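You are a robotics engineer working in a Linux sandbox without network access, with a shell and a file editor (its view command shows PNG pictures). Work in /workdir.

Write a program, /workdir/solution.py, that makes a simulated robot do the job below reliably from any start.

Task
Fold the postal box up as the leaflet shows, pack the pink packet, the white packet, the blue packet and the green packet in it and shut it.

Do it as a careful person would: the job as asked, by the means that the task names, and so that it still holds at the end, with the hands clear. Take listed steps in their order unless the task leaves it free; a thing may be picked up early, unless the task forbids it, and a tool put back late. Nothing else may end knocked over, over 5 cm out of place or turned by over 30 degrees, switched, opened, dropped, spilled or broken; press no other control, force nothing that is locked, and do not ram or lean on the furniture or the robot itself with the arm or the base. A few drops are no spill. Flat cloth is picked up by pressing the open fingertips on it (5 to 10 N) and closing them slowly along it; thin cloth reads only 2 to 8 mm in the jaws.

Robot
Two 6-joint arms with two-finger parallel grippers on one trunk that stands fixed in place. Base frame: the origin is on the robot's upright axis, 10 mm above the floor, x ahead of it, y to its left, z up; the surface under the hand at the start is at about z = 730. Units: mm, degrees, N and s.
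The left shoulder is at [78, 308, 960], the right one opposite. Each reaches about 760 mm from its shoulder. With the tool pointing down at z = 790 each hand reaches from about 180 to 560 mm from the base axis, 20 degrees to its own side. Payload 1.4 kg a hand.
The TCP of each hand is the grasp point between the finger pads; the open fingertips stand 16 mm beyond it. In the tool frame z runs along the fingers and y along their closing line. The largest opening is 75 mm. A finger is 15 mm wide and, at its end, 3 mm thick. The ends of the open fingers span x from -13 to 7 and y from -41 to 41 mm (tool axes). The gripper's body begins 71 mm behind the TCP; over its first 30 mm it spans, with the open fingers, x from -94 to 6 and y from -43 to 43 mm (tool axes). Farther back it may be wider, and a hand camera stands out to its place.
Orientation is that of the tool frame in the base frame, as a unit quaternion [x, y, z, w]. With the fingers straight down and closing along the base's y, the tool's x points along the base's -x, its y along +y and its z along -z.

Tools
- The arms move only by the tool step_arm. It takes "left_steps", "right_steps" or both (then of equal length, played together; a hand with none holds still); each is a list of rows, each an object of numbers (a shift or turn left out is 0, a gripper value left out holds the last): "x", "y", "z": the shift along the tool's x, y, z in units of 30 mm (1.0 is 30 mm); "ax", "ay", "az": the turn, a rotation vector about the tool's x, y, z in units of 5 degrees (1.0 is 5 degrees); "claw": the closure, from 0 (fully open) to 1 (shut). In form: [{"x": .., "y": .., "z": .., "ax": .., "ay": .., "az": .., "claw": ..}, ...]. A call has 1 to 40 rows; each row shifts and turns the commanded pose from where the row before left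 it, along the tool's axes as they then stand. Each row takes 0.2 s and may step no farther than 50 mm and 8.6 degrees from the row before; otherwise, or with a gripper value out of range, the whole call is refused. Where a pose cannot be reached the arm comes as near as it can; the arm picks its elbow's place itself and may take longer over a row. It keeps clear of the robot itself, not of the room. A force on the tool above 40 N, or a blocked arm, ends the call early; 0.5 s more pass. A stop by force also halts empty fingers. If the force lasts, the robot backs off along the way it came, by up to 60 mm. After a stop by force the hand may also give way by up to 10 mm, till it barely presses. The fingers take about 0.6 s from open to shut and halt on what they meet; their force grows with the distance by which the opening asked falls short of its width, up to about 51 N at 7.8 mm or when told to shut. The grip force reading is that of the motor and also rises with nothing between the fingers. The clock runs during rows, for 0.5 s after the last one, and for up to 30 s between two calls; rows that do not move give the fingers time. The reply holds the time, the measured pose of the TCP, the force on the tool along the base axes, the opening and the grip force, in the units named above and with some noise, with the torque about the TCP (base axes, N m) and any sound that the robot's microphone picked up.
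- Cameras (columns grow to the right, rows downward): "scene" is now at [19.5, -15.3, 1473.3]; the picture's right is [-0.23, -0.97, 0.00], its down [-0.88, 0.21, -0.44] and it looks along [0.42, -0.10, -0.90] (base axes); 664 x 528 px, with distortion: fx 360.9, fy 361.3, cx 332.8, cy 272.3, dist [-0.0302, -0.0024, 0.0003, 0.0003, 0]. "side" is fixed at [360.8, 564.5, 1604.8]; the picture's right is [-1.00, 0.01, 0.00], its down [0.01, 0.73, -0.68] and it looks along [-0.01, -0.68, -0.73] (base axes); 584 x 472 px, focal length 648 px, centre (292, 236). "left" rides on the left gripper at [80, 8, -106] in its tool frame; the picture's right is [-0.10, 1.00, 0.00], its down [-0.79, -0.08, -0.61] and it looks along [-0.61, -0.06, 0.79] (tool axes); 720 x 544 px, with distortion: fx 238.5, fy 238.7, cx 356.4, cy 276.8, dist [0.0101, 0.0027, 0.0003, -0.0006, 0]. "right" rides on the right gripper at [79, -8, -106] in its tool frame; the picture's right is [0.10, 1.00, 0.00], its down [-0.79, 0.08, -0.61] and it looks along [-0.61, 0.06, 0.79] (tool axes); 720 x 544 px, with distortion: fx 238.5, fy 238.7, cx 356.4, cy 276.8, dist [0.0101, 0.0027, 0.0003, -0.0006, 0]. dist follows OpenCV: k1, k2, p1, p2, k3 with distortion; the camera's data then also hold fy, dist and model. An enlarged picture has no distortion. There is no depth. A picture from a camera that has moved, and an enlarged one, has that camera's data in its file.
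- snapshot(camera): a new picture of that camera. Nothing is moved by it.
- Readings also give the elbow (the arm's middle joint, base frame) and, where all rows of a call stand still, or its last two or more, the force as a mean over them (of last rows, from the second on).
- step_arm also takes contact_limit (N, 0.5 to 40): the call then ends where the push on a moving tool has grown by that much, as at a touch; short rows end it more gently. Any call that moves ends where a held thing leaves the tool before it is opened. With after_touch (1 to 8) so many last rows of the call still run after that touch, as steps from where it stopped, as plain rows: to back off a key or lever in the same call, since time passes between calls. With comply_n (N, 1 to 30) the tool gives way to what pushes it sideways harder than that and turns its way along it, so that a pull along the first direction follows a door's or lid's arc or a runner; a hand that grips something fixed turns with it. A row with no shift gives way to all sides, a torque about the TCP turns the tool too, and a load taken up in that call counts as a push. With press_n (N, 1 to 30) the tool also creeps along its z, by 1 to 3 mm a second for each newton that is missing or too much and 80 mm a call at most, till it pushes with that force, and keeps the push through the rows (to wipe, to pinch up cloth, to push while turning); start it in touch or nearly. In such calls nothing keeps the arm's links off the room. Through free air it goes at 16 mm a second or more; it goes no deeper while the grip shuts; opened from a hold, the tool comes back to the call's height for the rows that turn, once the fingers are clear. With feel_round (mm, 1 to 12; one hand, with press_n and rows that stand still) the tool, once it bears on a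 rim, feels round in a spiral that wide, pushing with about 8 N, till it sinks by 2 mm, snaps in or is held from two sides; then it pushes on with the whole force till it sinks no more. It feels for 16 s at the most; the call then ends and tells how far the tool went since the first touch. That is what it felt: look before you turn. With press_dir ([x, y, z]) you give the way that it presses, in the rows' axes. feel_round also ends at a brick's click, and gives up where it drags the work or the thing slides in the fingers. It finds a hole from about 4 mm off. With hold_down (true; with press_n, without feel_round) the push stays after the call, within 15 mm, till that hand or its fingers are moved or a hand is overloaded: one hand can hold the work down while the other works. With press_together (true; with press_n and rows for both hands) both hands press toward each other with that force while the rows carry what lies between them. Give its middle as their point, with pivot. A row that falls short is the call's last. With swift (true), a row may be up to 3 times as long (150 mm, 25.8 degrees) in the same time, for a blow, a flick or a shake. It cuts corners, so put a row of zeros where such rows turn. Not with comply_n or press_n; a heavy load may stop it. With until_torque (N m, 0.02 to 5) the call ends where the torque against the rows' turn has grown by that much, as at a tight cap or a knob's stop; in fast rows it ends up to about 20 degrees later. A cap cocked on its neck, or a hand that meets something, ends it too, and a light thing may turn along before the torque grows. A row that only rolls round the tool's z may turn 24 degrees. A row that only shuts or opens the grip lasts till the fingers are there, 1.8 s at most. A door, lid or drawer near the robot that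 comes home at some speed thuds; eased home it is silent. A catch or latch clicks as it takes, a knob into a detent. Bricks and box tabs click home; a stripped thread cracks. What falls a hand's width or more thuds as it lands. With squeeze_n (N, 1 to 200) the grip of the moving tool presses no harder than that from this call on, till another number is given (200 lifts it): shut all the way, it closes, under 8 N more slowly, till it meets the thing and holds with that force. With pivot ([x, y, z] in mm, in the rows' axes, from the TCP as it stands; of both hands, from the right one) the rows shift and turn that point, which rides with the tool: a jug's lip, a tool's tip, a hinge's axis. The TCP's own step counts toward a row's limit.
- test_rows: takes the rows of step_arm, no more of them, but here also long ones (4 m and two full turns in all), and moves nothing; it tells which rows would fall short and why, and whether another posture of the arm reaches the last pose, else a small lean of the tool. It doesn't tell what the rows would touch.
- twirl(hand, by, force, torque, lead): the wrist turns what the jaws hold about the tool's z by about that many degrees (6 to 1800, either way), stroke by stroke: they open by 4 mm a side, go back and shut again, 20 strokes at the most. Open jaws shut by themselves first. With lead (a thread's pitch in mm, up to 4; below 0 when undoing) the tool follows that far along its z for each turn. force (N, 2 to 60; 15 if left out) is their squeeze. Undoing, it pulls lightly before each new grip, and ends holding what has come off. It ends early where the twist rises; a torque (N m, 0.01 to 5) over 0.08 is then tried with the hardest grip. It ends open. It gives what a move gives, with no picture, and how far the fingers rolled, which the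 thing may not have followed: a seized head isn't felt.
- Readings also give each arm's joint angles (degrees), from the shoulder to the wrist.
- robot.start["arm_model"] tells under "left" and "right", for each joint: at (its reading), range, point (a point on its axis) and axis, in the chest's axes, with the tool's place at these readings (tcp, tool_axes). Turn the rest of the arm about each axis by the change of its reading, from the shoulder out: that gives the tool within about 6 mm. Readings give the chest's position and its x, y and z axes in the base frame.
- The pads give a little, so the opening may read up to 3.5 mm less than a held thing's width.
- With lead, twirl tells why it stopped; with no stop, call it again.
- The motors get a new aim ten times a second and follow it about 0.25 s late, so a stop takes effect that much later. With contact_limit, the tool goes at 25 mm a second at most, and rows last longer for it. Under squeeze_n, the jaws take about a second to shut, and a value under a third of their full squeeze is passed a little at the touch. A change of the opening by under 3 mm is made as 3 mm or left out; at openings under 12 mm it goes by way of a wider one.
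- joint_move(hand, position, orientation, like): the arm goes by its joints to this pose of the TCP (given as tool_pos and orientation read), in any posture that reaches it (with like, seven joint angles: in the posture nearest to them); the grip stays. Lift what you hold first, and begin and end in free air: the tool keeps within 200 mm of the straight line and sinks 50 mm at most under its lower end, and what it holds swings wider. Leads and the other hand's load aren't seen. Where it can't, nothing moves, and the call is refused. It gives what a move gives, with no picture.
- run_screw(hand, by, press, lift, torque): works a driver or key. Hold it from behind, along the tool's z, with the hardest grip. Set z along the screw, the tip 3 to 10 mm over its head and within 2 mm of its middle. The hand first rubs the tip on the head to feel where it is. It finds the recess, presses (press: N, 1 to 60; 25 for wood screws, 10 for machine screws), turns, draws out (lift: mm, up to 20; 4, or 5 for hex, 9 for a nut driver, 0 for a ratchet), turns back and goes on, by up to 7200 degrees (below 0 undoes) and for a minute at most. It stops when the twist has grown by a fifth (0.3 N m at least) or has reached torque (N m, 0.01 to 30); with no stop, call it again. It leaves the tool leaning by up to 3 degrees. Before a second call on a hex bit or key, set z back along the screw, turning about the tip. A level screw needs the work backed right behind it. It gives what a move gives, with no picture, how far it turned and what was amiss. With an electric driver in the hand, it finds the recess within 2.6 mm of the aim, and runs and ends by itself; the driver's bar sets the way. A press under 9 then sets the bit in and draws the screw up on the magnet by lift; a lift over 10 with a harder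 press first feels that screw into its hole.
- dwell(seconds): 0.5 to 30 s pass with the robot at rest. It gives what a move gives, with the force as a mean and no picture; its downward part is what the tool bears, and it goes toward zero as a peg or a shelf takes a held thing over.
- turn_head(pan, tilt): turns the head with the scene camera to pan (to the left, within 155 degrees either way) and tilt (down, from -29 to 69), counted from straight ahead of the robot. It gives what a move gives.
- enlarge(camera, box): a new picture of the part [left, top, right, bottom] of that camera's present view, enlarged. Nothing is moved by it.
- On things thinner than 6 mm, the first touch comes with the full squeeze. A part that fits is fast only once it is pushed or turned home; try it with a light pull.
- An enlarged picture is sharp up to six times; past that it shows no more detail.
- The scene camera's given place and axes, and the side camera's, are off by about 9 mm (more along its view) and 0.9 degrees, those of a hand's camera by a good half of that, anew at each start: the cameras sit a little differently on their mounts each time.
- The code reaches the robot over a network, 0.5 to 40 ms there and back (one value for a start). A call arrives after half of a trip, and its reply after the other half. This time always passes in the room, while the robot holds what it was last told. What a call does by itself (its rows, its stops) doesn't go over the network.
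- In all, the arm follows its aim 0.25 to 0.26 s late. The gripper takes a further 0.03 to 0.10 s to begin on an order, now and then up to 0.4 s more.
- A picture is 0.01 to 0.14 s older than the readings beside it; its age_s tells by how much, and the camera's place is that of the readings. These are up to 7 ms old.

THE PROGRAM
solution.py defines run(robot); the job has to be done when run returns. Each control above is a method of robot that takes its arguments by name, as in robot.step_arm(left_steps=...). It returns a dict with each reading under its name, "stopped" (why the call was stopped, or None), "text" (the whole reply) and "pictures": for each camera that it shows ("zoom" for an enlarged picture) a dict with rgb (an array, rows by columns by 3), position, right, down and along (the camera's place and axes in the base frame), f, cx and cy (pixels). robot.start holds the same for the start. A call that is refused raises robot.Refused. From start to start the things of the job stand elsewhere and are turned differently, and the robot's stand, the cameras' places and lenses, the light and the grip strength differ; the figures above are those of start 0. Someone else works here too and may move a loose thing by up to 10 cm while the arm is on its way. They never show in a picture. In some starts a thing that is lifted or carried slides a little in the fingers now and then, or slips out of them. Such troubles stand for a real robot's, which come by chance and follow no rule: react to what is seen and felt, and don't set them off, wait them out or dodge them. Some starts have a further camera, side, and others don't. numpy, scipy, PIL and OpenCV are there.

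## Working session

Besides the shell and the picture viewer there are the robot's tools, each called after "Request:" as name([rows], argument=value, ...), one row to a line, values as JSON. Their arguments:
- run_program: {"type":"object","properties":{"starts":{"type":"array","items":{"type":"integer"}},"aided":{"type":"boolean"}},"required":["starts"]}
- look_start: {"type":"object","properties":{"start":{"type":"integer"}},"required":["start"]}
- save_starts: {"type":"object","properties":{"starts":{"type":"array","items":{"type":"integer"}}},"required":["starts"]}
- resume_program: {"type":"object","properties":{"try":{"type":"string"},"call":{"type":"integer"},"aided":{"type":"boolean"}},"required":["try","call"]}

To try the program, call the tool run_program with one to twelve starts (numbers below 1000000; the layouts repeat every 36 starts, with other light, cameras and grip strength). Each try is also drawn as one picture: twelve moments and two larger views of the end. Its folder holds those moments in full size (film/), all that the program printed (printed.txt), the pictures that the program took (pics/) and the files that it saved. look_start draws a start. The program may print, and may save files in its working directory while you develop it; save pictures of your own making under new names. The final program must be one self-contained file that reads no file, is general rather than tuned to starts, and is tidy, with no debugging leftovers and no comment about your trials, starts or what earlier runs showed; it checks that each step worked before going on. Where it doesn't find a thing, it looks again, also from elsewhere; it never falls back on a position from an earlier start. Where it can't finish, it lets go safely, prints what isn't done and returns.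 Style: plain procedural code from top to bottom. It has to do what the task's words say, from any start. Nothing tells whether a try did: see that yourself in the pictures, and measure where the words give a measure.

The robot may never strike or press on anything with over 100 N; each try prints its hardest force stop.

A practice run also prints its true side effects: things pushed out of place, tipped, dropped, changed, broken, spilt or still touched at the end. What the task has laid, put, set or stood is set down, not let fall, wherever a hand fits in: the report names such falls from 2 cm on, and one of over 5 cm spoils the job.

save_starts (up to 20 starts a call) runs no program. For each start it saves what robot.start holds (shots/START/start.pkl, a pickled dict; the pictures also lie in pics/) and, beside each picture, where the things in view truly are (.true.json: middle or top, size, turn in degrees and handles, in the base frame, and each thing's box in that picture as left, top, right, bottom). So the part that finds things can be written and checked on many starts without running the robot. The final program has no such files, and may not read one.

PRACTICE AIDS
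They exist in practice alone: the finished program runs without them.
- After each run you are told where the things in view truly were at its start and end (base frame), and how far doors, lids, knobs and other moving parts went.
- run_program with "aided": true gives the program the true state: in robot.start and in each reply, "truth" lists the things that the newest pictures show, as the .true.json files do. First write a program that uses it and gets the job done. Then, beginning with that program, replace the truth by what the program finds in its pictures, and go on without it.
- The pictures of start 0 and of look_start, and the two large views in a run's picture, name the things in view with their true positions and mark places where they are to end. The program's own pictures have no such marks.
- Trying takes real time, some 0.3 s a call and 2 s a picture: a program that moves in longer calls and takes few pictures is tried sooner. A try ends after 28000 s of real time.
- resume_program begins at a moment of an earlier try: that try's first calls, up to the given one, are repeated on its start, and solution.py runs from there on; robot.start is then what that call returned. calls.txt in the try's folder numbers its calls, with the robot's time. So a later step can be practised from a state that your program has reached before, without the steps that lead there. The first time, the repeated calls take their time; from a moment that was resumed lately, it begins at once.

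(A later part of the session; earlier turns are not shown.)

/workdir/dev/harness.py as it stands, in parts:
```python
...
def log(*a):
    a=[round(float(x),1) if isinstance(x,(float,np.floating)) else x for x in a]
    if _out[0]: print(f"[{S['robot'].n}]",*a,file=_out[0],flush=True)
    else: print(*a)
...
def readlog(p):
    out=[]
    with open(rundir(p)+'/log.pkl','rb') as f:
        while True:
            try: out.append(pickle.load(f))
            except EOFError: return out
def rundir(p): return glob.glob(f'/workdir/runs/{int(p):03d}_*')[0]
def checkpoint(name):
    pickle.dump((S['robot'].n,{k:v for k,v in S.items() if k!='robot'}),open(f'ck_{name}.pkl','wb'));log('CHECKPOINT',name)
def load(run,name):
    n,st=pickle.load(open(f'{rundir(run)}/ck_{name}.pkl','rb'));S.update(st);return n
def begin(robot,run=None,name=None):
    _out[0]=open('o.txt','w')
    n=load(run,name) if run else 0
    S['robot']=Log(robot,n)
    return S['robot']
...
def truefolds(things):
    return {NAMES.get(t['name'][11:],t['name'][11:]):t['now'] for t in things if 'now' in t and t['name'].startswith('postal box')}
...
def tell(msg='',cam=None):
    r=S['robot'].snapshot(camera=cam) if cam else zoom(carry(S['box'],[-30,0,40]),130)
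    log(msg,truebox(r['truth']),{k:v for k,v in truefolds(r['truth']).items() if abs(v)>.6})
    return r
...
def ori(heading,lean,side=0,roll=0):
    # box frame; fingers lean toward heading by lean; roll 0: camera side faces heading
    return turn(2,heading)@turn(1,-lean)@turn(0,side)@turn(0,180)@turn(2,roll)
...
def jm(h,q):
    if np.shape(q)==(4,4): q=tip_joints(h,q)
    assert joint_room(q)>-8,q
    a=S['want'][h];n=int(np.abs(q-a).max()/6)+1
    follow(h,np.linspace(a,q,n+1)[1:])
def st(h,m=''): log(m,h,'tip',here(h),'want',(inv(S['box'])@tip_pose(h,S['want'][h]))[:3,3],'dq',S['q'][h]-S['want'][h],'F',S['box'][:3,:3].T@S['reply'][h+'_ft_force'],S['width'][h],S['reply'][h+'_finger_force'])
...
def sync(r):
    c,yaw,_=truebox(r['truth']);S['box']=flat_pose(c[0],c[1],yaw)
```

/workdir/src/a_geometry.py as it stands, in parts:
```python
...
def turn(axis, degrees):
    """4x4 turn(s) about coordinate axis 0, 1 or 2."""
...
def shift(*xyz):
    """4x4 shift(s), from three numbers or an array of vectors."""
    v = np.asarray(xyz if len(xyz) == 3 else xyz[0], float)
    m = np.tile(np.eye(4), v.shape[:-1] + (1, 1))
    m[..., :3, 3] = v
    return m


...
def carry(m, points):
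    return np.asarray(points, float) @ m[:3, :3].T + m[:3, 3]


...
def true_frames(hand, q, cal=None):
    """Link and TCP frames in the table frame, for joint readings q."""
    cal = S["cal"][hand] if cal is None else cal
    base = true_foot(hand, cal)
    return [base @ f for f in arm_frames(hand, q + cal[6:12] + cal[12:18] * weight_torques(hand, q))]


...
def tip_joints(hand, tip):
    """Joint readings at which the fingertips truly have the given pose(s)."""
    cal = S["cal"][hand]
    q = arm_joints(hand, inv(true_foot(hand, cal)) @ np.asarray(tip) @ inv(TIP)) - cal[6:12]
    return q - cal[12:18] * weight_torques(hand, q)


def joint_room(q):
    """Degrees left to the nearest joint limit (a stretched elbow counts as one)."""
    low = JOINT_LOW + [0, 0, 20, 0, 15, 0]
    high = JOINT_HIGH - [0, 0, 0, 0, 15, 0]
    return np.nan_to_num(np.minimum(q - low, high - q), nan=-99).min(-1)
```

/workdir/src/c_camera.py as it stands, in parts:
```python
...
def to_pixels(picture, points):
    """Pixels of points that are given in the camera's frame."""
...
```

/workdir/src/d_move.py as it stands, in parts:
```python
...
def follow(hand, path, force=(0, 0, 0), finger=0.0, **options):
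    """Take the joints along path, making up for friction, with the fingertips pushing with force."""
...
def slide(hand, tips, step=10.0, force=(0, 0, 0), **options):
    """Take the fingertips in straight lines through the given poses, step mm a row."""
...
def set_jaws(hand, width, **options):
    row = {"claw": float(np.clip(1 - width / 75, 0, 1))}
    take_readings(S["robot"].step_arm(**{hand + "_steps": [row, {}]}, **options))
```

View /workdir/dev/a.png

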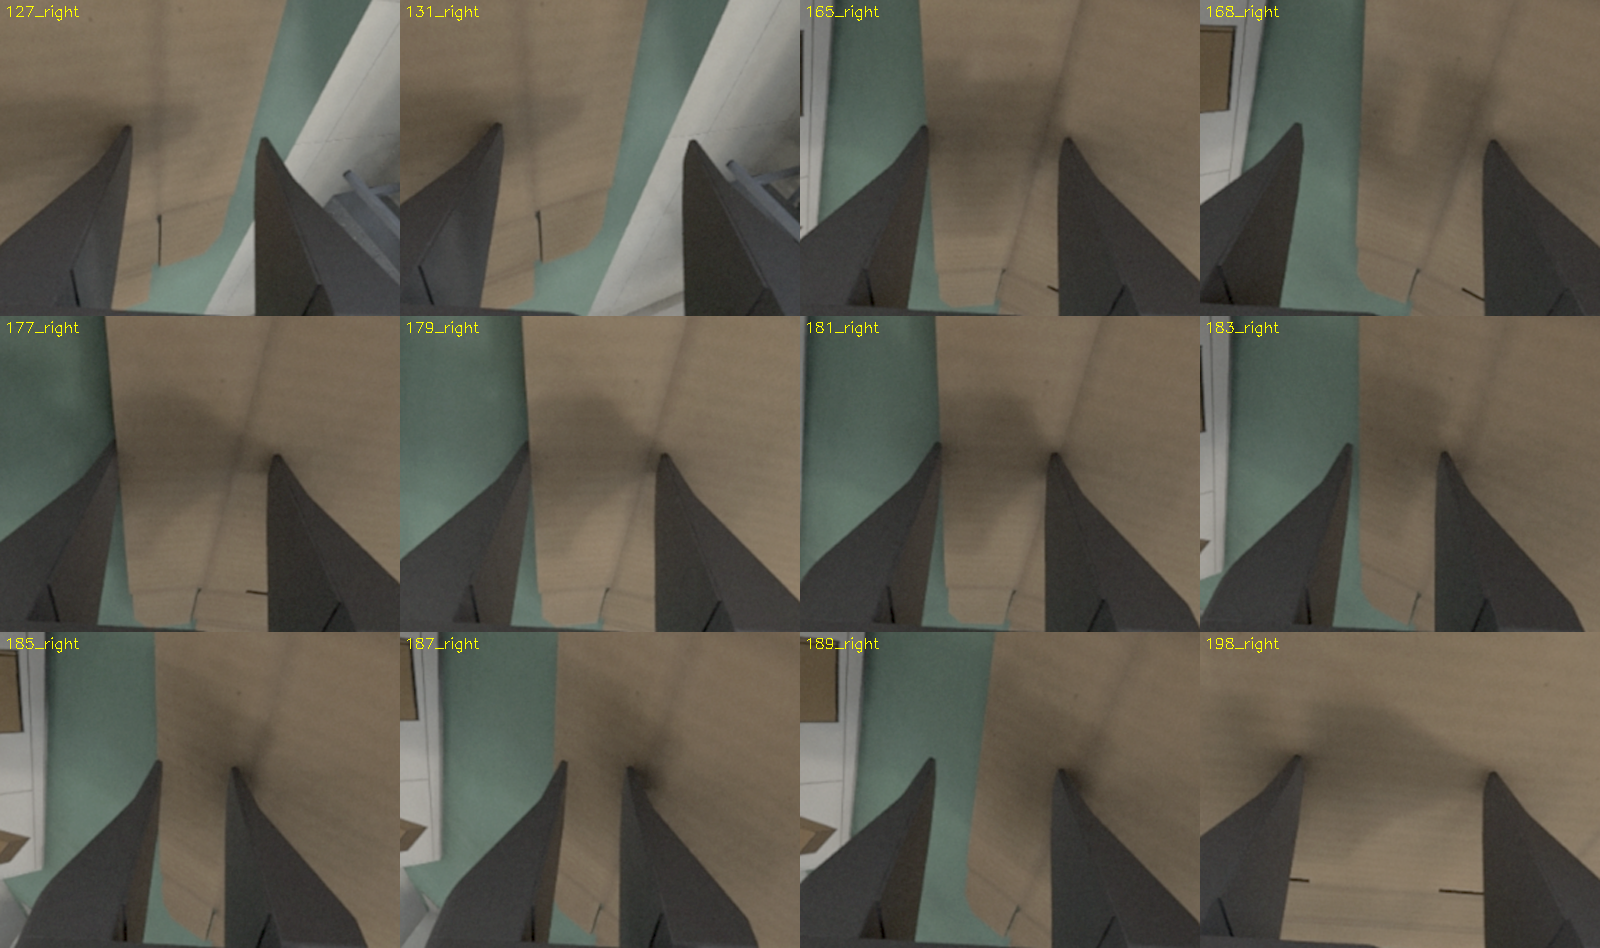

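```bash
cd /workdir && cat > dev/exp.py <<'E'
def pinch(h,name,along,a0,a1,L,flip,lean=0,press=20,push=6,d0=24,slip=8,top=40,parts=1):
    _,(x,y),(dx,dy),_=PANELS[name]
    # crease frame: y outward, z up
    C=S['box']@shift(x,y,0)@turn(2,np.degrees(np.arctan2(dy,dx))-90)@shift(along,0,0)
    R=ori(0,lean,0,180 if flip>0 else 0)
    def P(d,w,phi,z=3): return C@shift(0,-d,z)@turn(0,phi)@shift(0,w/2,0)@R
    def corner(a,d):
        a=np.radians(a);return np.array([L*np.cos(a)+1.5*np.sin(a)+d,L*np.sin(a)-1.5*np.cos(a)-1.5])
    phi0=max(-1.5,min(a0-50,top))
    c=corner(a0,d0);p=c@[-np.sin(np.radians(phi0)),np.cos(np.radians(phi0))]
    set_jaws(h,75)
    jm(h,P(d0,75,phi0,80));slide(h,P(d0,75,phi0,10));slide(h,P(d0,75,phi0),2.5)
    slide(h,P(d0,75,phi0),2,(0,0,-press),finger=-33*flip);st(h,'press')
    tips,ws,fs=[],[],[]
    for a in np.r_[[a0]*3,np.arange(a0,a1+.1,4)]:
        d=d0-slip*min(1,(a-a0)/40);c=corner(a,d)
        phi=min(top,np.degrees(np.arctan2(c[1],c[0])-np.arcsin(p/norm(c))))
        w=c@[np.cos(np.radians(phi)),np.sin(np.radians(phi))]
        tips.append(P(d,w,phi));ws.append(w-(4 if a-phi<30 else 1));fs.append(C[:3,:3]@[0,-push,-press])
    for I in np.array_split(np.arange(len(tips)),parts):
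        path=tip_joints(h,np.array(tips)[I]);log('room',joint_room(path).min())
        follow(h,path,np.array(fs)[I],finger=-np.mean(np.array(ws)[I])/2*flip,jaws=np.array(ws)[I]);st(h,f'w {ws[I[-1]]:.0f}');tell(cam=h)
    follow(h,path[-1:]);slide(h,shift(0,0,70)@tips[-1])
    r=tell('after');sync(r);return truefolds(r['truth'])
E
cat > solution.py <<'E'
exec(open('/workdir/dev/harness.py').read())
exec(open('/workdir/dev/exp.py').read())
def run(robot):
    robot=begin(robot,12,'cal')
    h='right'
    for name,flip in (('right side',1),('left side',-1)):
        a=pinch(h,name,30,0,44,48,flip,5)[name]
        if a>4: a=pinch(h,name,30,a,112,48,flip,5,press=16,push=4,slip=3,parts=4)[name]
    checkpoint('sides')
E
```

```text
(no output)
```

Request:
resume_program(try="012_start25", call=94, aided=true)

```text
start 25: the program crashed; ended at 193 s after 27 calls; force stops 0; side effects: none; picture: runs/018_start25/film.png
truly, at the start (base frame, mm): postal box middle [399.0, -1.0, 736.0], turned 151.0 degrees; packet middle [579.0, 335.0, 748.0], turned -2.0 degrees; postal box inside top [398.0, -2.0, 738.0], turned 151.0 degrees; packet middle [517.0, 255.0, 744.0], turned 3.0 degrees; packet middle [587.0, 162.0, 745.0], turned -153.0 degrees; packet middle [694.0, 255.0, 749.0], turned -61.0 degrees; postal box back wall middle [344.0, -103.0, 736.0], turned to -0.0 degrees (shut 90.0, open 0.0); postal box right back ear middle [229.0, -40.0, 736.0], turned to 0.0 degrees (shut 90.0, open 0.0); postal box lid middle [291.0, -200.0, 736.0], turned to 0.0 degrees (shut 90.0, open 0.0); postal box right side middle [284.0, 61.0, 736.0], turned to 0.0 degrees (shut 90.0, open 0.0); postal box right lid wing middle [183.0, -145.0, 736.0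], turned to 0.0 degrees (shut 90.0, open 0.0); postal box left back ear middle [459.0, -164.0, 736.0], turned to 0.0 degrees (shut 90.0, open 0.0); postal box left side middle [514.0, -63.0, 736.0], turned to 0.0 degrees (shut 90.0, open 0.0); postal box right front ear middle [340.0, 165.0, 736.0], turned to -0.0 degrees (shut 90.0, open 0.0); postal box left lid wing middle [395.0, -260.0, 736.0], turned to 0.0 degrees (shut 90.0, open 0.0); postal box front wall middle [454.0, 101.0, 736.0], turned to -0.0 degrees (shut 90.0, open 0.0)
truly, at the end (base frame, mm): postal box middle [412.0, -13.0, 736.0], turned 149.0 degrees; packet middle [579.0, 335.0, 748.0], turned -2.0 degrees; postal box inside top [411.0, -14.0, 738.0], turned 149.0 degrees; packet middle [517.0, 255.0, 744.0], turned 3.0 degrees; packet middle [587.0, 162.0, 745.0], turned -153.0 degrees; packet middle [694.0, 255.0, 749.0], turned -61.0 degrees; postal box right side middle [302.0, 53.0, 746.0], turned to 24.3 degrees (shut 90.0, open 0.0); postal box right front ear middle [362.0, 153.0, 746.0], turned to 0.0 degrees (shut 90.0, open 0.0); postal box front wall middle [471.0, 87.0, 736.0], turned to 0.2 degrees (shut 90.0, open 0.0); postal box right back ear middle [243.0, -47.0, 746.0], turned to 0.0 degrees (shut 90.0, open 0.0); postal box wall top middle [485.0, 110.0, 736.0], turned to -0.0 degrees (shut 90.0, open 0.0); postal box inner wall middle [499.0, 133.0, 736.0], turned to -0.0 degrees (shut 90.0, open 0.0); postal box back wall middle [353.0, -113.0, 736.0], turned to -0.0 degrees (shut 90.0, open 0.0); postal box left side middle [525.0, -80.0, 736.0], turned to 0.0 degrees (shut 90.0, open 0.0); postal box left front ear middle [584.0, 22.0, 736.0], turned to 0.0 degrees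 (shut 90.0, open 0.0); postal box right lid wing middle [191.0, -149.0, 736.0], turned to 0.0 degrees (shut 90.0, open 0.0)
truly, parts that move: postal box back wall turns from 90 (shut) to 0 (open) degrees: -0 at the start, -0 to -0 on the way, -0 at the end; postal box right back ear turns from 90 (shut) to 0 (open) degrees: 0 at the start, 0 to 0 on the way, 0 at the end; postal box lid turns from 90 (shut) to 0 (open) degrees: 0 at the start, 0 to 0 on the way, 0 at the end; postal box right side turns from 90 (shut) to 0 (open) degrees: 0 at the start, 0 to 49.3 on the way, 24.3 at the end; postal box right lid wing turns from 90 (shut) to 0 (open) degrees: 0 at the start, 0 to 0 on the way, 0 at the end; postal box left back ear turns from 90 (shut) to 0 (open) degrees: 0 at the start, 0 to 0 on the way, 0 at the end; postal box left side turns from 90 (shut) to 0 (open) degrees: 0 at the start, 0 to 0 on the way, 0 at the end; postal box right front ear turns from 90 (shut) to 0 (open) degrees: -0 at the start, -0 to -0 on the way, 0 at the end
Traceback (most recent call last):
  File "solution.py", line 7, in run
    a=pinch(h,name,30,0,44,48,flip,5)[name]
      ~~~~~^^^^^^^^^^^^^^^^^^^^^^^^^^
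  File "<string>", line 12, in pinch
  File "<string>", line 60, in jm
AssertionError: [ 27.6   nan   nan   nan   nan -27.8]
```

```bash
cd /workdir && dev/o
```

```text
/workdir/runs/018_start25
[99] press right tip [ 28.3 123.   -0.7] want [ 29.9 120.    2. ] dq [ 0.2  0.2  0.3 -0.2 -0.4  0.2] F [ 4.1  0.1 20.1] 75.0 0.0
[99] room 23.8
[100] w 56 right tip [ 29.2 110.6  14.1] want [ 30.  116.   18.8] dq [-0.3  1.2 -1.4  0.7  1.1  0.1] F [-5.5  8.3 20.5] 54.9 0.1
[101]  ([400.0, -2.0, 736.0], 61.0, 0) {'right side': 8.9}
[104] after ([399.0, -1.0, 736.0], 61.0, 0) {'right side': 8.9}
[109] press right tip [ 29.2 122.1   0. ] want [ 29.9 120.    2. ] dq [ 0.2  0.2  0.2 -0.2 -0.1  0.1] F [ 6.7 -1.6 15.3] 75.0 0.0
[109] room 36.7
[110] w 65 right tip [ 28.5 115.4   5.5] want [ 29.9 117.7   8.5] dq [ 0.2  0.4 -0.1  0.   1.2  0.1] F [-4.3  6.2 16.1] 66.0 6.7
[111]  ([399.0, -1.0, 736.0], 62.0, 0) {'right side': 24.3}
[111] room 25.2
[112] w 58 right tip [ 29.5 110.6  14.5] want [ 30.  112.6  18.2] dq [ 0.4  0.9 -1.4  0.9  1.9  0.2] F [-6.3  6.9 15.4] 59.5 0.0
[113]  ([399.0, -1.0, 736.0], 62.0, 0) {'right side': 49.3}
[113] room 13.4
[114] w 51 right tip [ 30.3 104.3  16.6] want [ 30.  105.6  19.8] dq [ 0.2  1.9 -3.4  2.   1.1  0.2] F [-4.9  6.3 17.2] 50.6 0.1
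[115]  ([412.0, -13.0, 736.0], 59.0, 0) {'right side': 24.3}
[115] room 11.8
[116] w 33 right tip [30.2 97.3 10.2] want [30.  98.4 13.8] dq [ 0.4  0.5 -0.8  0.   1.6  0.5] F [-0.8  5.7 16.7] 31.6 0.1
[117]  ([412.0, -13.0, 736.0], 59.0, 0) {'right side': 24.3}
[120] after ([412.0, -13.0, 736.0], 59.0, 0) {'right side': 24.3}
```

```bash
cd /workdir && cat > dev/exp.py <<'E'
def pinch(h,name,along,a0,a1,L,flip,lean=0,press=20,push=5,d0=24,top=40,parts=1,squeeze=12,hold=0,da=4):
    _,(x,y),(dx,dy),_=PANELS[name]
    # crease frame: y outward, z up
    C=S['box']@shift(x,y,0)@turn(2,np.degrees(np.arctan2(dy,dx))-90)@shift(along,0,0)
    R=ori(0,lean,0,180 if flip>0 else 0)
    def P(d,w,phi,z=3): return C@shift(0,-d,z)@turn(0,phi)@shift(0,w/2,0)@R
    def corner(a,d):
        a=np.radians(a);return np.array([L*np.cos(a)+1.5*np.sin(a)+d,L*np.sin(a)-1.5*np.cos(a)-1.5])
    phi0=max(-2,min(a0-50,top))
    c=corner(a0,d0);p=c@[-np.sin(np.radians(phi0)),np.cos(np.radians(phi0))]
    set_jaws(h,75,squeeze_n=squeeze)
    jm(h,P(d0,75,phi0,80));slide(h,P(d0,75,phi0,10));slide(h,P(d0,75,phi0),2.5)
    slide(h,P(d0,75,phi0),2,(0,0,-press),finger=-30*flip);st(h,'press')
    tips,ws,fs=[],[],[]
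    for a in np.r_[[a0]*6,np.arange(a0,a1+.1,da)]:
        d=d0-2;c=corner(a,d)
        phi=min(top,np.degrees(np.arctan2(c[1],c[0])-np.arcsin(p/norm(c))))
        w=c@[np.cos(np.radians(phi)),np.sin(np.radians(phi))]
        tips.append(P(d,w,phi));ws.append(w);fs.append(C[:3,:3]@[0,-push,-press])
    for I in np.array_split(np.arange(len(tips)),parts):
        path=tip_joints(h,np.array(tips)[I])
        follow(h,path,np.array(fs)[I],finger=-np.mean(np.array(ws)[I])/2*flip,jaws=ws[-1]-(8 if a1<90 else 0));st(h,f'w {ws[I[-1]]:.0f}');tell(cam=h)
    if hold: S['robot'].dwell(seconds=hold);tell('held',h)
    follow(h,path[-1:]);tell('eased',h);slide(h,shift(0,0,20)@tips[-1]@shift(0,0,-60),jaws=75 if a1>90 else None)
    r=tell('after');sync(r);return truefolds(r['truth'])
E
cat > solution.py <<'E'
exec(open('/workdir/dev/harness.py').read())
exec(open('/workdir/dev/exp.py').read())
def run(robot):
    robot=begin(robot,12,'cal')
    h='right'
    for name,flip,along,lean,top,hold in (('left side',-1,50,-15,55,0),('right side',1,30,5,50,20)):
        a=pinch(h,name,along,0,116,48,flip,lean,parts=6,top=top,hold=hold)[name]
    checkpoint('sides')
E
```

```text
(no output)
```

Request:
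resume_program(try="012_start25", call=94, aided=true)

```text
start 25: the program crashed; ended at 198 s after 34 calls; force stops 0; side effects: post box is still touched; picture: runs/019_start25/film.png
truly, at the start (base frame, mm): postal box middle [399.0, -1.0, 736.0], turned 151.0 degrees; packet middle [579.0, 335.0, 748.0], turned -2.0 degrees; postal box inside top [398.0, -2.0, 738.0], turned 151.0 degrees; packet middle [517.0, 255.0, 744.0], turned 3.0 degrees; packet middle [587.0, 162.0, 745.0], turned -153.0 degrees; packet middle [694.0, 255.0, 749.0], turned -61.0 degrees; postal box back wall middle [344.0, -103.0, 736.0], turned to -0.0 degrees (shut 90.0, open 0.0); postal box right back ear middle [229.0, -40.0, 736.0], turned to 0.0 degrees (shut 90.0, open 0.0); postal box lid middle [291.0, -200.0, 736.0], turned to 0.0 degrees (shut 90.0, open 0.0); postal box right side middle [284.0, 61.0, 736.0], turned to 0.0 degrees (shut 90.0, open 0.0); postal box right lid wing middle [183.0, -145.0, 736.0], turned to 0.0 degrees (shut 90.0, open 0.0); postal box left back ear middle [459.0, -164.0, 736.0], turned to 0.0 degrees (shut 90.0, open 0.0); postal box left side middle [514.0, -63.0, 736.0], turned to 0.0 degrees (shut 90.0, open 0.0); postal box right front ear middle [340.0, 165.0, 736.0], turned to -0.0 degrees (shut 90.0, open 0.0); postal box left lid wing middle [395.0, -260.0, 736.0], turned to 0.0 degrees (shut 90.0, open 0.0); postal box front wall middle [454.0, 101.0, 736.0], turned to -0.0 degrees (shut 90.0, open 0.0)
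truly, at the end (base frame, mm): postal box middle [395.0, -1.0, 736.0], turned 151.0 degrees; packet middle [579.0, 335.0, 748.0], turned -2.0 degrees; postal box inside top [394.0, -3.0, 738.0], turned 151.0 degrees; packet middle [517.0, 255.0, 744.0], turned 3.0 degrees; packet middle [587.0, 162.0, 745.0], turned -153.0 degrees; packet middle [694.0, 255.0, 749.0], turned -61.0 degrees; postal box right side middle [283.0, 61.0, 747.0], turned to 27.3 degrees (shut 90.0, open 0.0); postal box right front ear middle [341.0, 163.0, 747.0], turned to 0.0 degrees (shut 90.0, open 0.0); postal box front wall middle [452.0, 100.0, 736.0], turned to 0.1 degrees (shut 90.0, open 0.0); postal box right back ear middle [228.0, -40.0, 747.0], turned to 0.0 degrees (shut 90.0, open 0.0); postal box wall top middle [465.0, 124.0, 736.0], turned to 0.0 degrees (shut 90.0, open 0.0); postal box inner wall middle [478.0, 147.0, 736.0], turned to 0.0 degrees (shut 90.0, open 0.0); postal box back wall middle [339.0, -103.0, 736.0], turned to 0.0 degrees (shut 90.0, open 0.0); postal box left side middle [509.0, -64.0, 742.0], turned to 15.2 degrees (shut 90.0, open 0.0); postal box left front ear middle [566.0, 38.0, 742.0], turned to 0.0 degrees (shut 90.0, open 0.0); postal box right lid wing middle [178.0, -143.0, 736.0], turned to 0.0 degrees (shut 90.0, open 0.0)
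truly, parts that move: postal box back wall turns from 90 (shut) to 0 (open) degrees: -0 at the start, -0 to -0 on the way, 0 at the end; postal box right back ear turns from 90 (shut) to 0 (open) degrees: 0 at the start, 0 to 0 on the way, 0 at the end; postal box lid turns from 90 (shut) to 0 (open) degrees: 0 at the start, 0 to 0 on the way, 0 at the end; postal box right side turns from 90 (shut) to 0 (open) degrees: 0 at the start, 0 to 43.4 on the way, 27.3 at the end; postal box right lid wing turns from 90 (shut) to 0 (open) degrees: 0 at the start, 0 to 0 on the way, 0 at the end; postal box left back ear turns from 90 (shut) to 0 (open) degrees: 0 at the start, 0 to 0 on the way, 0 at the end; postal box left side turns from 90 (shut) to 0 (open) degrees: 0 at the start, 0 to 19.8 on the way, 15.2 at the end; postal box right front ear turns from 90 (shut) to 0 (open) degrees: -0 at the start, -0 to -0 on the way, 0 at the end
  r = _umath_linalg.det(a, signature=signature)
Traceback (most recent call last):
  File "solution.py", line 7, in run
    a=pinch(h,name,along,0,116,48,flip,lean,parts=6,top=top,hold=hold)[name]
      ~~~~~^^^^^^^^^^^^^^^^^^^^^^^^^^^^^^^^^^^^^^^^^^^^^^^^^^^^^^^^^^^
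  File "<string>", line 22, in pinch
  File "/workdir/src/d_move.py", line 79, in follow
    done = play({hand: np.clip(aims, JOINT_LOW + 0.5, JOINT_HIGH - 0.5)}, **options)
  File "/workdir/src/d_move.py", line 32, in play
    poses += between(poses[-1], tcp, 45, 8)
             ~~~~~~~^^^^^^^^^^^^^^^^^^^^^^^
  File "/workdir/src/a_geometry.py", line 64, in between
    spin = unmotion(inv(a) @ b)[3:]
           ~~~~~~~~^^^^^^^^^^^^
  File "/workdir/src/a_geometry.py", line 42, in unmotion
    return np.r_[m[:3, 3], np.degrees(Rotation.from_matrix(m[:3, :3]).as_rotvec())]
                                      ~~~~~~~~~~~~~~~~~~~~^^^^^^^^^^^
  File "scipy/spatial/transform/_rotation.pyx", line 1159, in scipy.spatial.transform._rotation.Rotation.from_matrix
numpy.linalg.LinAlgError: SVD did not converge
```

```bash
cd /workdir && dev/o
```

```text
/workdir/runs/019_start25
[99] press right tip [ -52.1 -118.8   -0.1] want [ -50.1 -119.9    1.7] dq [ 0.1 -0.1  0.7 -0.4  0.4 -0. ] F [-0.5  1.3 20.6] 75.0 0.0
[100] w 70 right tip [ -51.  -113.8   -0.2] want [ -50.1 -119.5    1.7] dq [ 0.5 -0.1  0.6  0.1  0.1  0.1] F [-0.7 -2.7 19. ] 72.5 11.2
[101]  ([399.0, -1.0, 736.0], 61.0, 0) {}
[102] w 69 right tip [ -53.2 -109.9    6.5] want [ -50.1 -118.2   10. ] dq [ 0.1 -0.2  1.   0.3 -1.5  0. ] F [ 1.5 -6.4 18.5] 70.9 11.7
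[103]  ([399.0, -1.0, 736.0], 61.0, 0) {'left side': 19.8}
[104] w 65 right tip [-52.2 -99.1  11.9] want [ -50.1 -113.1   18.6] dq [ 0.7 -0.2  0.9  0.9 -1.9  0.6] F [-0.1 -4.4 17.4] 49.7 0.1
[105]  ([399.0, -1.0, 736.0], 61.0, 0) {'left side': 15.2}
[106] w 59 right tip [-52.7 -90.1  12. ] want [ -50.1 -105.    24.4] dq [ 1.2  0.5  0.5  1.9 -1.9  0.4] F [-1.  -1.3 21.1] 37.2 0.1
[107]  ([399.0, -1.0, 736.0], 61.0, 0) {'left side': 15.2}
[108] w 51 right tip [-50.2 -88.2  14.6] want [-50.1 -99.   23.7] dq [ 1.   0.4  0.1  2.  -1.5  0.2] F [-2.2 -2.4 22.2] 36.9 0.1
[109]  ([399.0, -1.0, 736.0], 61.0, 0) {'left side': 15.2}
[110] w 36 right tip [-50.  -87.7  14.5] want [-50.1 -94.8  17.7] dq [ 0.9  0.  -0.2  2.  -0.4 -0.4] F [-1.8 -1.7 23.6] 36.8 0.1
[111]  ([399.0, -1.0, 736.0], 61.0, 0) {'left side': 15.2}
[113] eased ([400.0, -1.0, 736.0], 61.0, 0) {'left side': 15.2}
[115] after ([392.0, 1.0, 736.0], 61.0, 0) {'left side': 15.2}
[120] press right tip [ 28.9 121.4  -1. ] want [ 29.9 120.    1.7] dq [ 0.   0.5 -0.3  0.2 -0.4  0. ] F [-4.6 -0.2 17.6] 75.0 0.0
[121] w 70 right tip [ 28.6 116.4  -1.1] want [ 29.9 119.5   1.7] dq [-0.4  0.4 -0.  -0.   0.1 -0.1] F [ 4.3  4.1 19.2] 71.4 11.4
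[122]  ([392.0, 2.0, 736.0], 61.0, 0) {'left side': 15.2}
[123] w 69 right tip [ 28.4 113.9   6. ] want [ 29.9 118.3  10. ] dq [ 0.2  0.5 -0.1 -0.   1.9  0.2] F [-3.1  6.5 21.1] 70.2 14.5
[124]  ([392.0, 2.0, 736.0], 61.0, 0) {'right side': 18.6, 'left side': 15.2}
[125] w 65 right tip [ 29.1 109.2  15. ] want [ 30.  113.2  18.6] dq [ 0.1  0.2 -0.1 -0.2  1.7  0.1] F [ 3.7  5.7 19.3] 63.3 7.9
[126]  ([392.0, 2.0, 736.0], 61.0, 0) {'right side': 43.4, 'left side': 15.2}
[127] w 59 right tip [ 29.  100.5  14.3] want [ 30.  105.   24.4] dq [-0.1  1.2 -0.9 -0.5  1.4 -0. ] F [ 8.5  2.  17.7] 39.3 0.1
[128]  ([395.0, -1.0, 736.0], 61.0, 0) {'right side': 27.3, 'left side': 15.2}
```

```bash
cd /workdir && cat > dev/t.py <<'E'
exec(open('/workdir/dev/harness.py').read())
load(12,'cal')
print(S['scene'][:3,3],S['side'][:3,3],S['table_z'])
ims=[cv2.resize((255*(S[k+'_picture']['rgb'][...,::-1]/255.)**.6).astype('u1'),None,fx=1.6,fy=1.6,interpolation=cv2.INTER_CUBIC) for k in ('scene','side')]
ims[1]=np.pad(ims[1],((0,ims[0].shape[0]-ims[1].shape[0]),(0,0),(0,0)))
cv2.imwrite('dev/a.png',np.hstack(ims));print(ims[0].shape)
E
python3 dev/t.py
```

```text
[ 34.9  -3.8 738.5] [746.1 571.8 825.7] 734.5
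(845, 1062, 3)
```

View /workdir/dev/a.png

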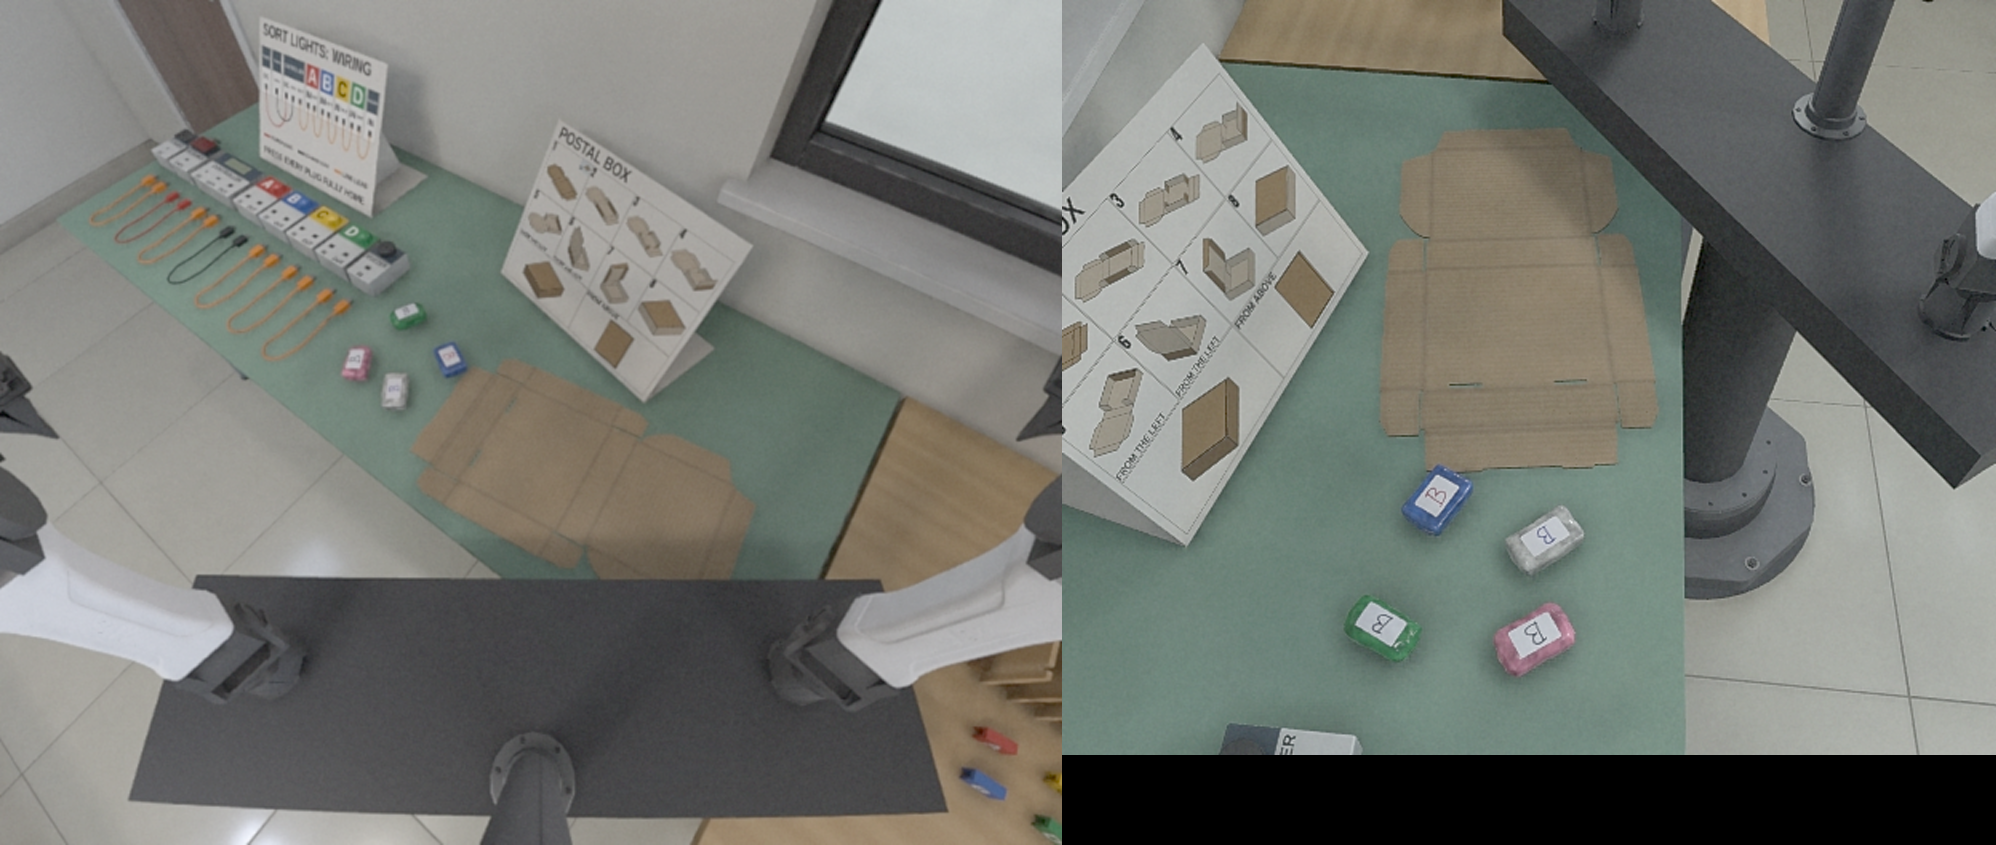

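View /workdir/runs/019_start25/film.png

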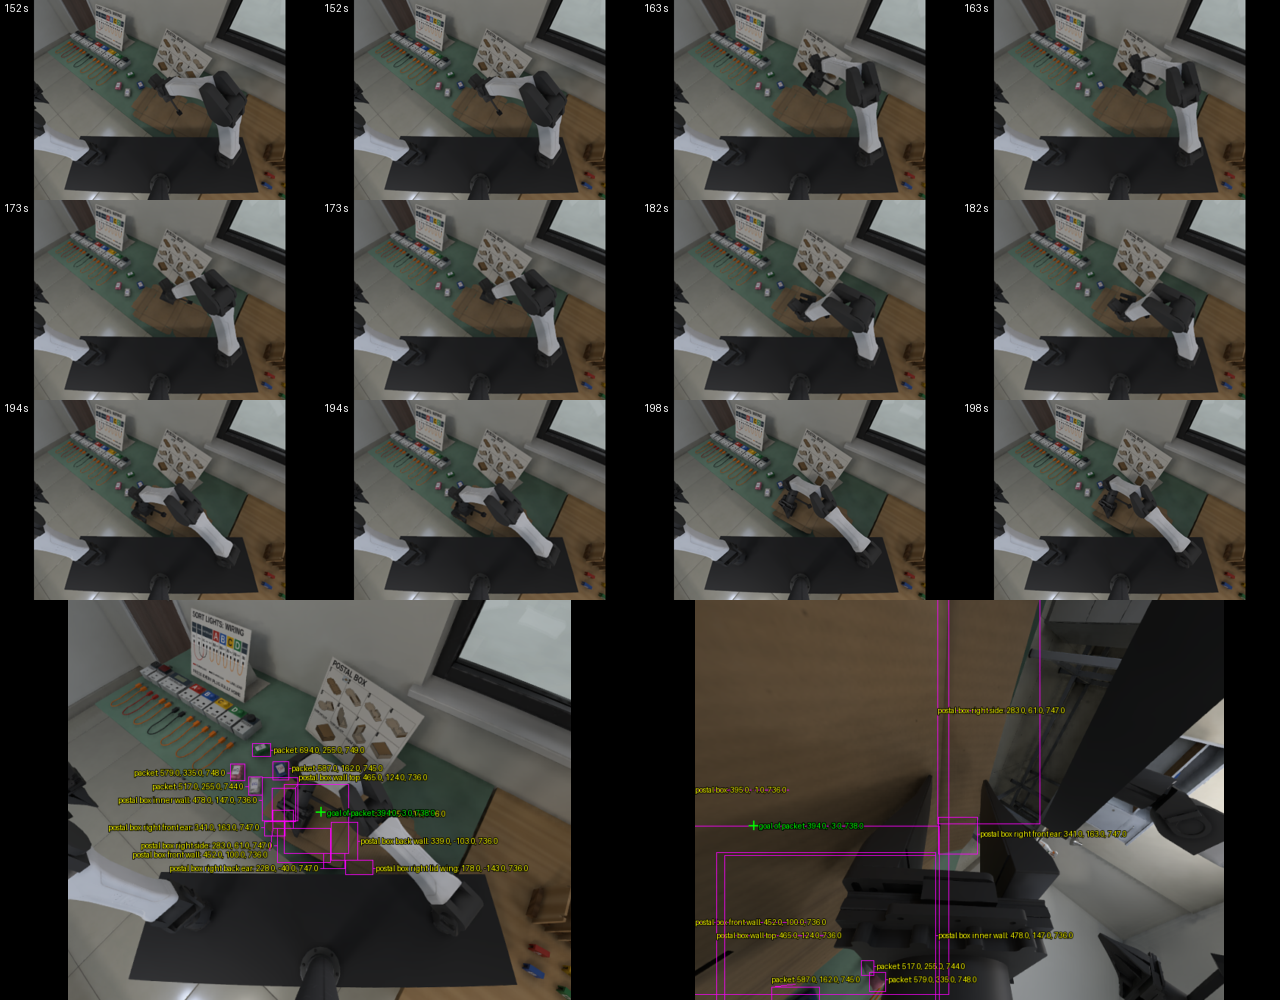

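```bash
cd /workdir && cat > dev/t.py <<'E'
exec(open('/workdir/dev/harness.py').read())
load(12,'cal')
def tri(a,b):
    a=(np.array(a)+.5)/1.6-.5;b=(np.array(b)-[1062,0]+.5)/1.6-.5
    r=least_squares(lambda p:np.r_[to_pixels(S['scene_picture'],carry(inv(S['scene']),p))-a,to_pixels(S['side_picture'],carry(inv(S['side']),p))-b],[300,0,100.]);return r.x,r.fun
def on(k,px,ax,val):
    px=(np.array(px)-[1062*(k=='side'),0]+.5)/1.6-.5
    return least_squares(lambda p:np.r_[to_pixels(S[k+'_picture'],carry(inv(S[k]),p))-px,p[ax]-val],[300,0,100.]).x
print(tri((197,574),(1992,447)),tri((881,580),(1503,-2)))
c=tri((197,574),(1992,447))[0];print(on('side',(1955,488),0,c[0]),on('side',(1503,33),0,c[0]),on('scene',(129,799),2,c[2]),on('scene',(948,812),2,c[2]),on('scene',(531,775),2,c[2]))
A,B,C=tri((501,272),(1186,545)),tri((645,402),(1368,252)),tri((752,245),(1203,43));print(A,B,C,norm(A[0]-B[0]),norm(C[0]-B[0]),on('scene',(714,349),2,0))
for p in ((57,219),(500,578),(905,398),(820,578),(560,220)): print(on('scene',p,2,0))
L=readlog(19)
for n,name,k,r in L:
    for t in r.get('truth') or []:
        if 'leaflet' in t['name']: lf=t
print(lf)
# arm overlay
def spheres(h,q):
    f=true_frames(h,q);s=SIDE[h];P=[]
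    for i,p,r in [(1,(0,0,z),42) for z in (60,130,200,264)]+[(2,(60,0,55),42),(2,(120,0,60),36),(2,(180,0,60),36),(2,(245,0,60),42),(3,(37,0,20),38),(3,(74,0,45),38),(3,(74,0,0),36),(5,(45,0,0),30),(5,(70,0,0),30)]:
        P.append([*carry(f[i],p),r])
    return np.array(P)
ims=[]
for w,roll,q,sc,z,hp in pickle.load(open(rundir(14)+'/hand.pkl','rb'))[::2]:
    im=cv2.resize((255*(sc['rgb'][...,::-1]/255.)**.55).astype('u1'),None,fx=2,fy=2,interpolation=cv2.INTER_CUBIC)
    P=spheres('right',q);c=carry(inv(S['scene']),P[:,:3]);px=to_pixels(sc,c)*2
    for p,r,zz in zip(px,P[:,3],c[:,2]): cv2.circle(im,tuple(p.astype(int).tolist()),int(2*sc['f']*r/zz),(0,255,255),1)
    ims.append(im[200:900,428:1328])
cv2.imwrite('dev/a.png',np.vstack([np.hstack(ims[:2]),np.hstack(ims[2:])]))
E
python3 dev/t.py
```

```text
(array([162.3, 433.1, 132.1]), array([-3.5,  1.8, -3. , -0. ])) (array([ 158.2, -433.7,  116.4]), array([-0.9,  0.9, -1. , -0.8]))
[162.3 434.   56.8] [ 162.3 -423.2   67.1] [-70.8 429.6 132.1] [ -79.8 -422.4  132.1] [-40.1   5.4 132.1]
(array([822.3,  71.7,   4. ]), array([ 0.1, -0.1,  0. ,  0. ])) (array([ 496. , -194.2,    3.8]), array([-0.2,  0.2, -0.1, -0.1])) (array([ 591.7, -306.9,  265.7]), array([-0. ,  0.1, -0. , -0. ])) 420.9163814989563 300.73219863900215 [ 617.3 -340.8   -0. ]
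[1044.3 1174.8    0. ]
[190.8  54.1   0. ]
[ 505.2 -670.6    0. ]
[ 187.5 -424.8    0. ]
[990.5 -57.2  -0. ]
{'name': 'postal box leaflet', 'centre': [721.0, -131.0, 867.0], 'size': [420.0, 193.0, 265.0], 'yaw': -140.0, 'tilt': 0, 'foot_top_z': [735.0, 1000.0]}
```

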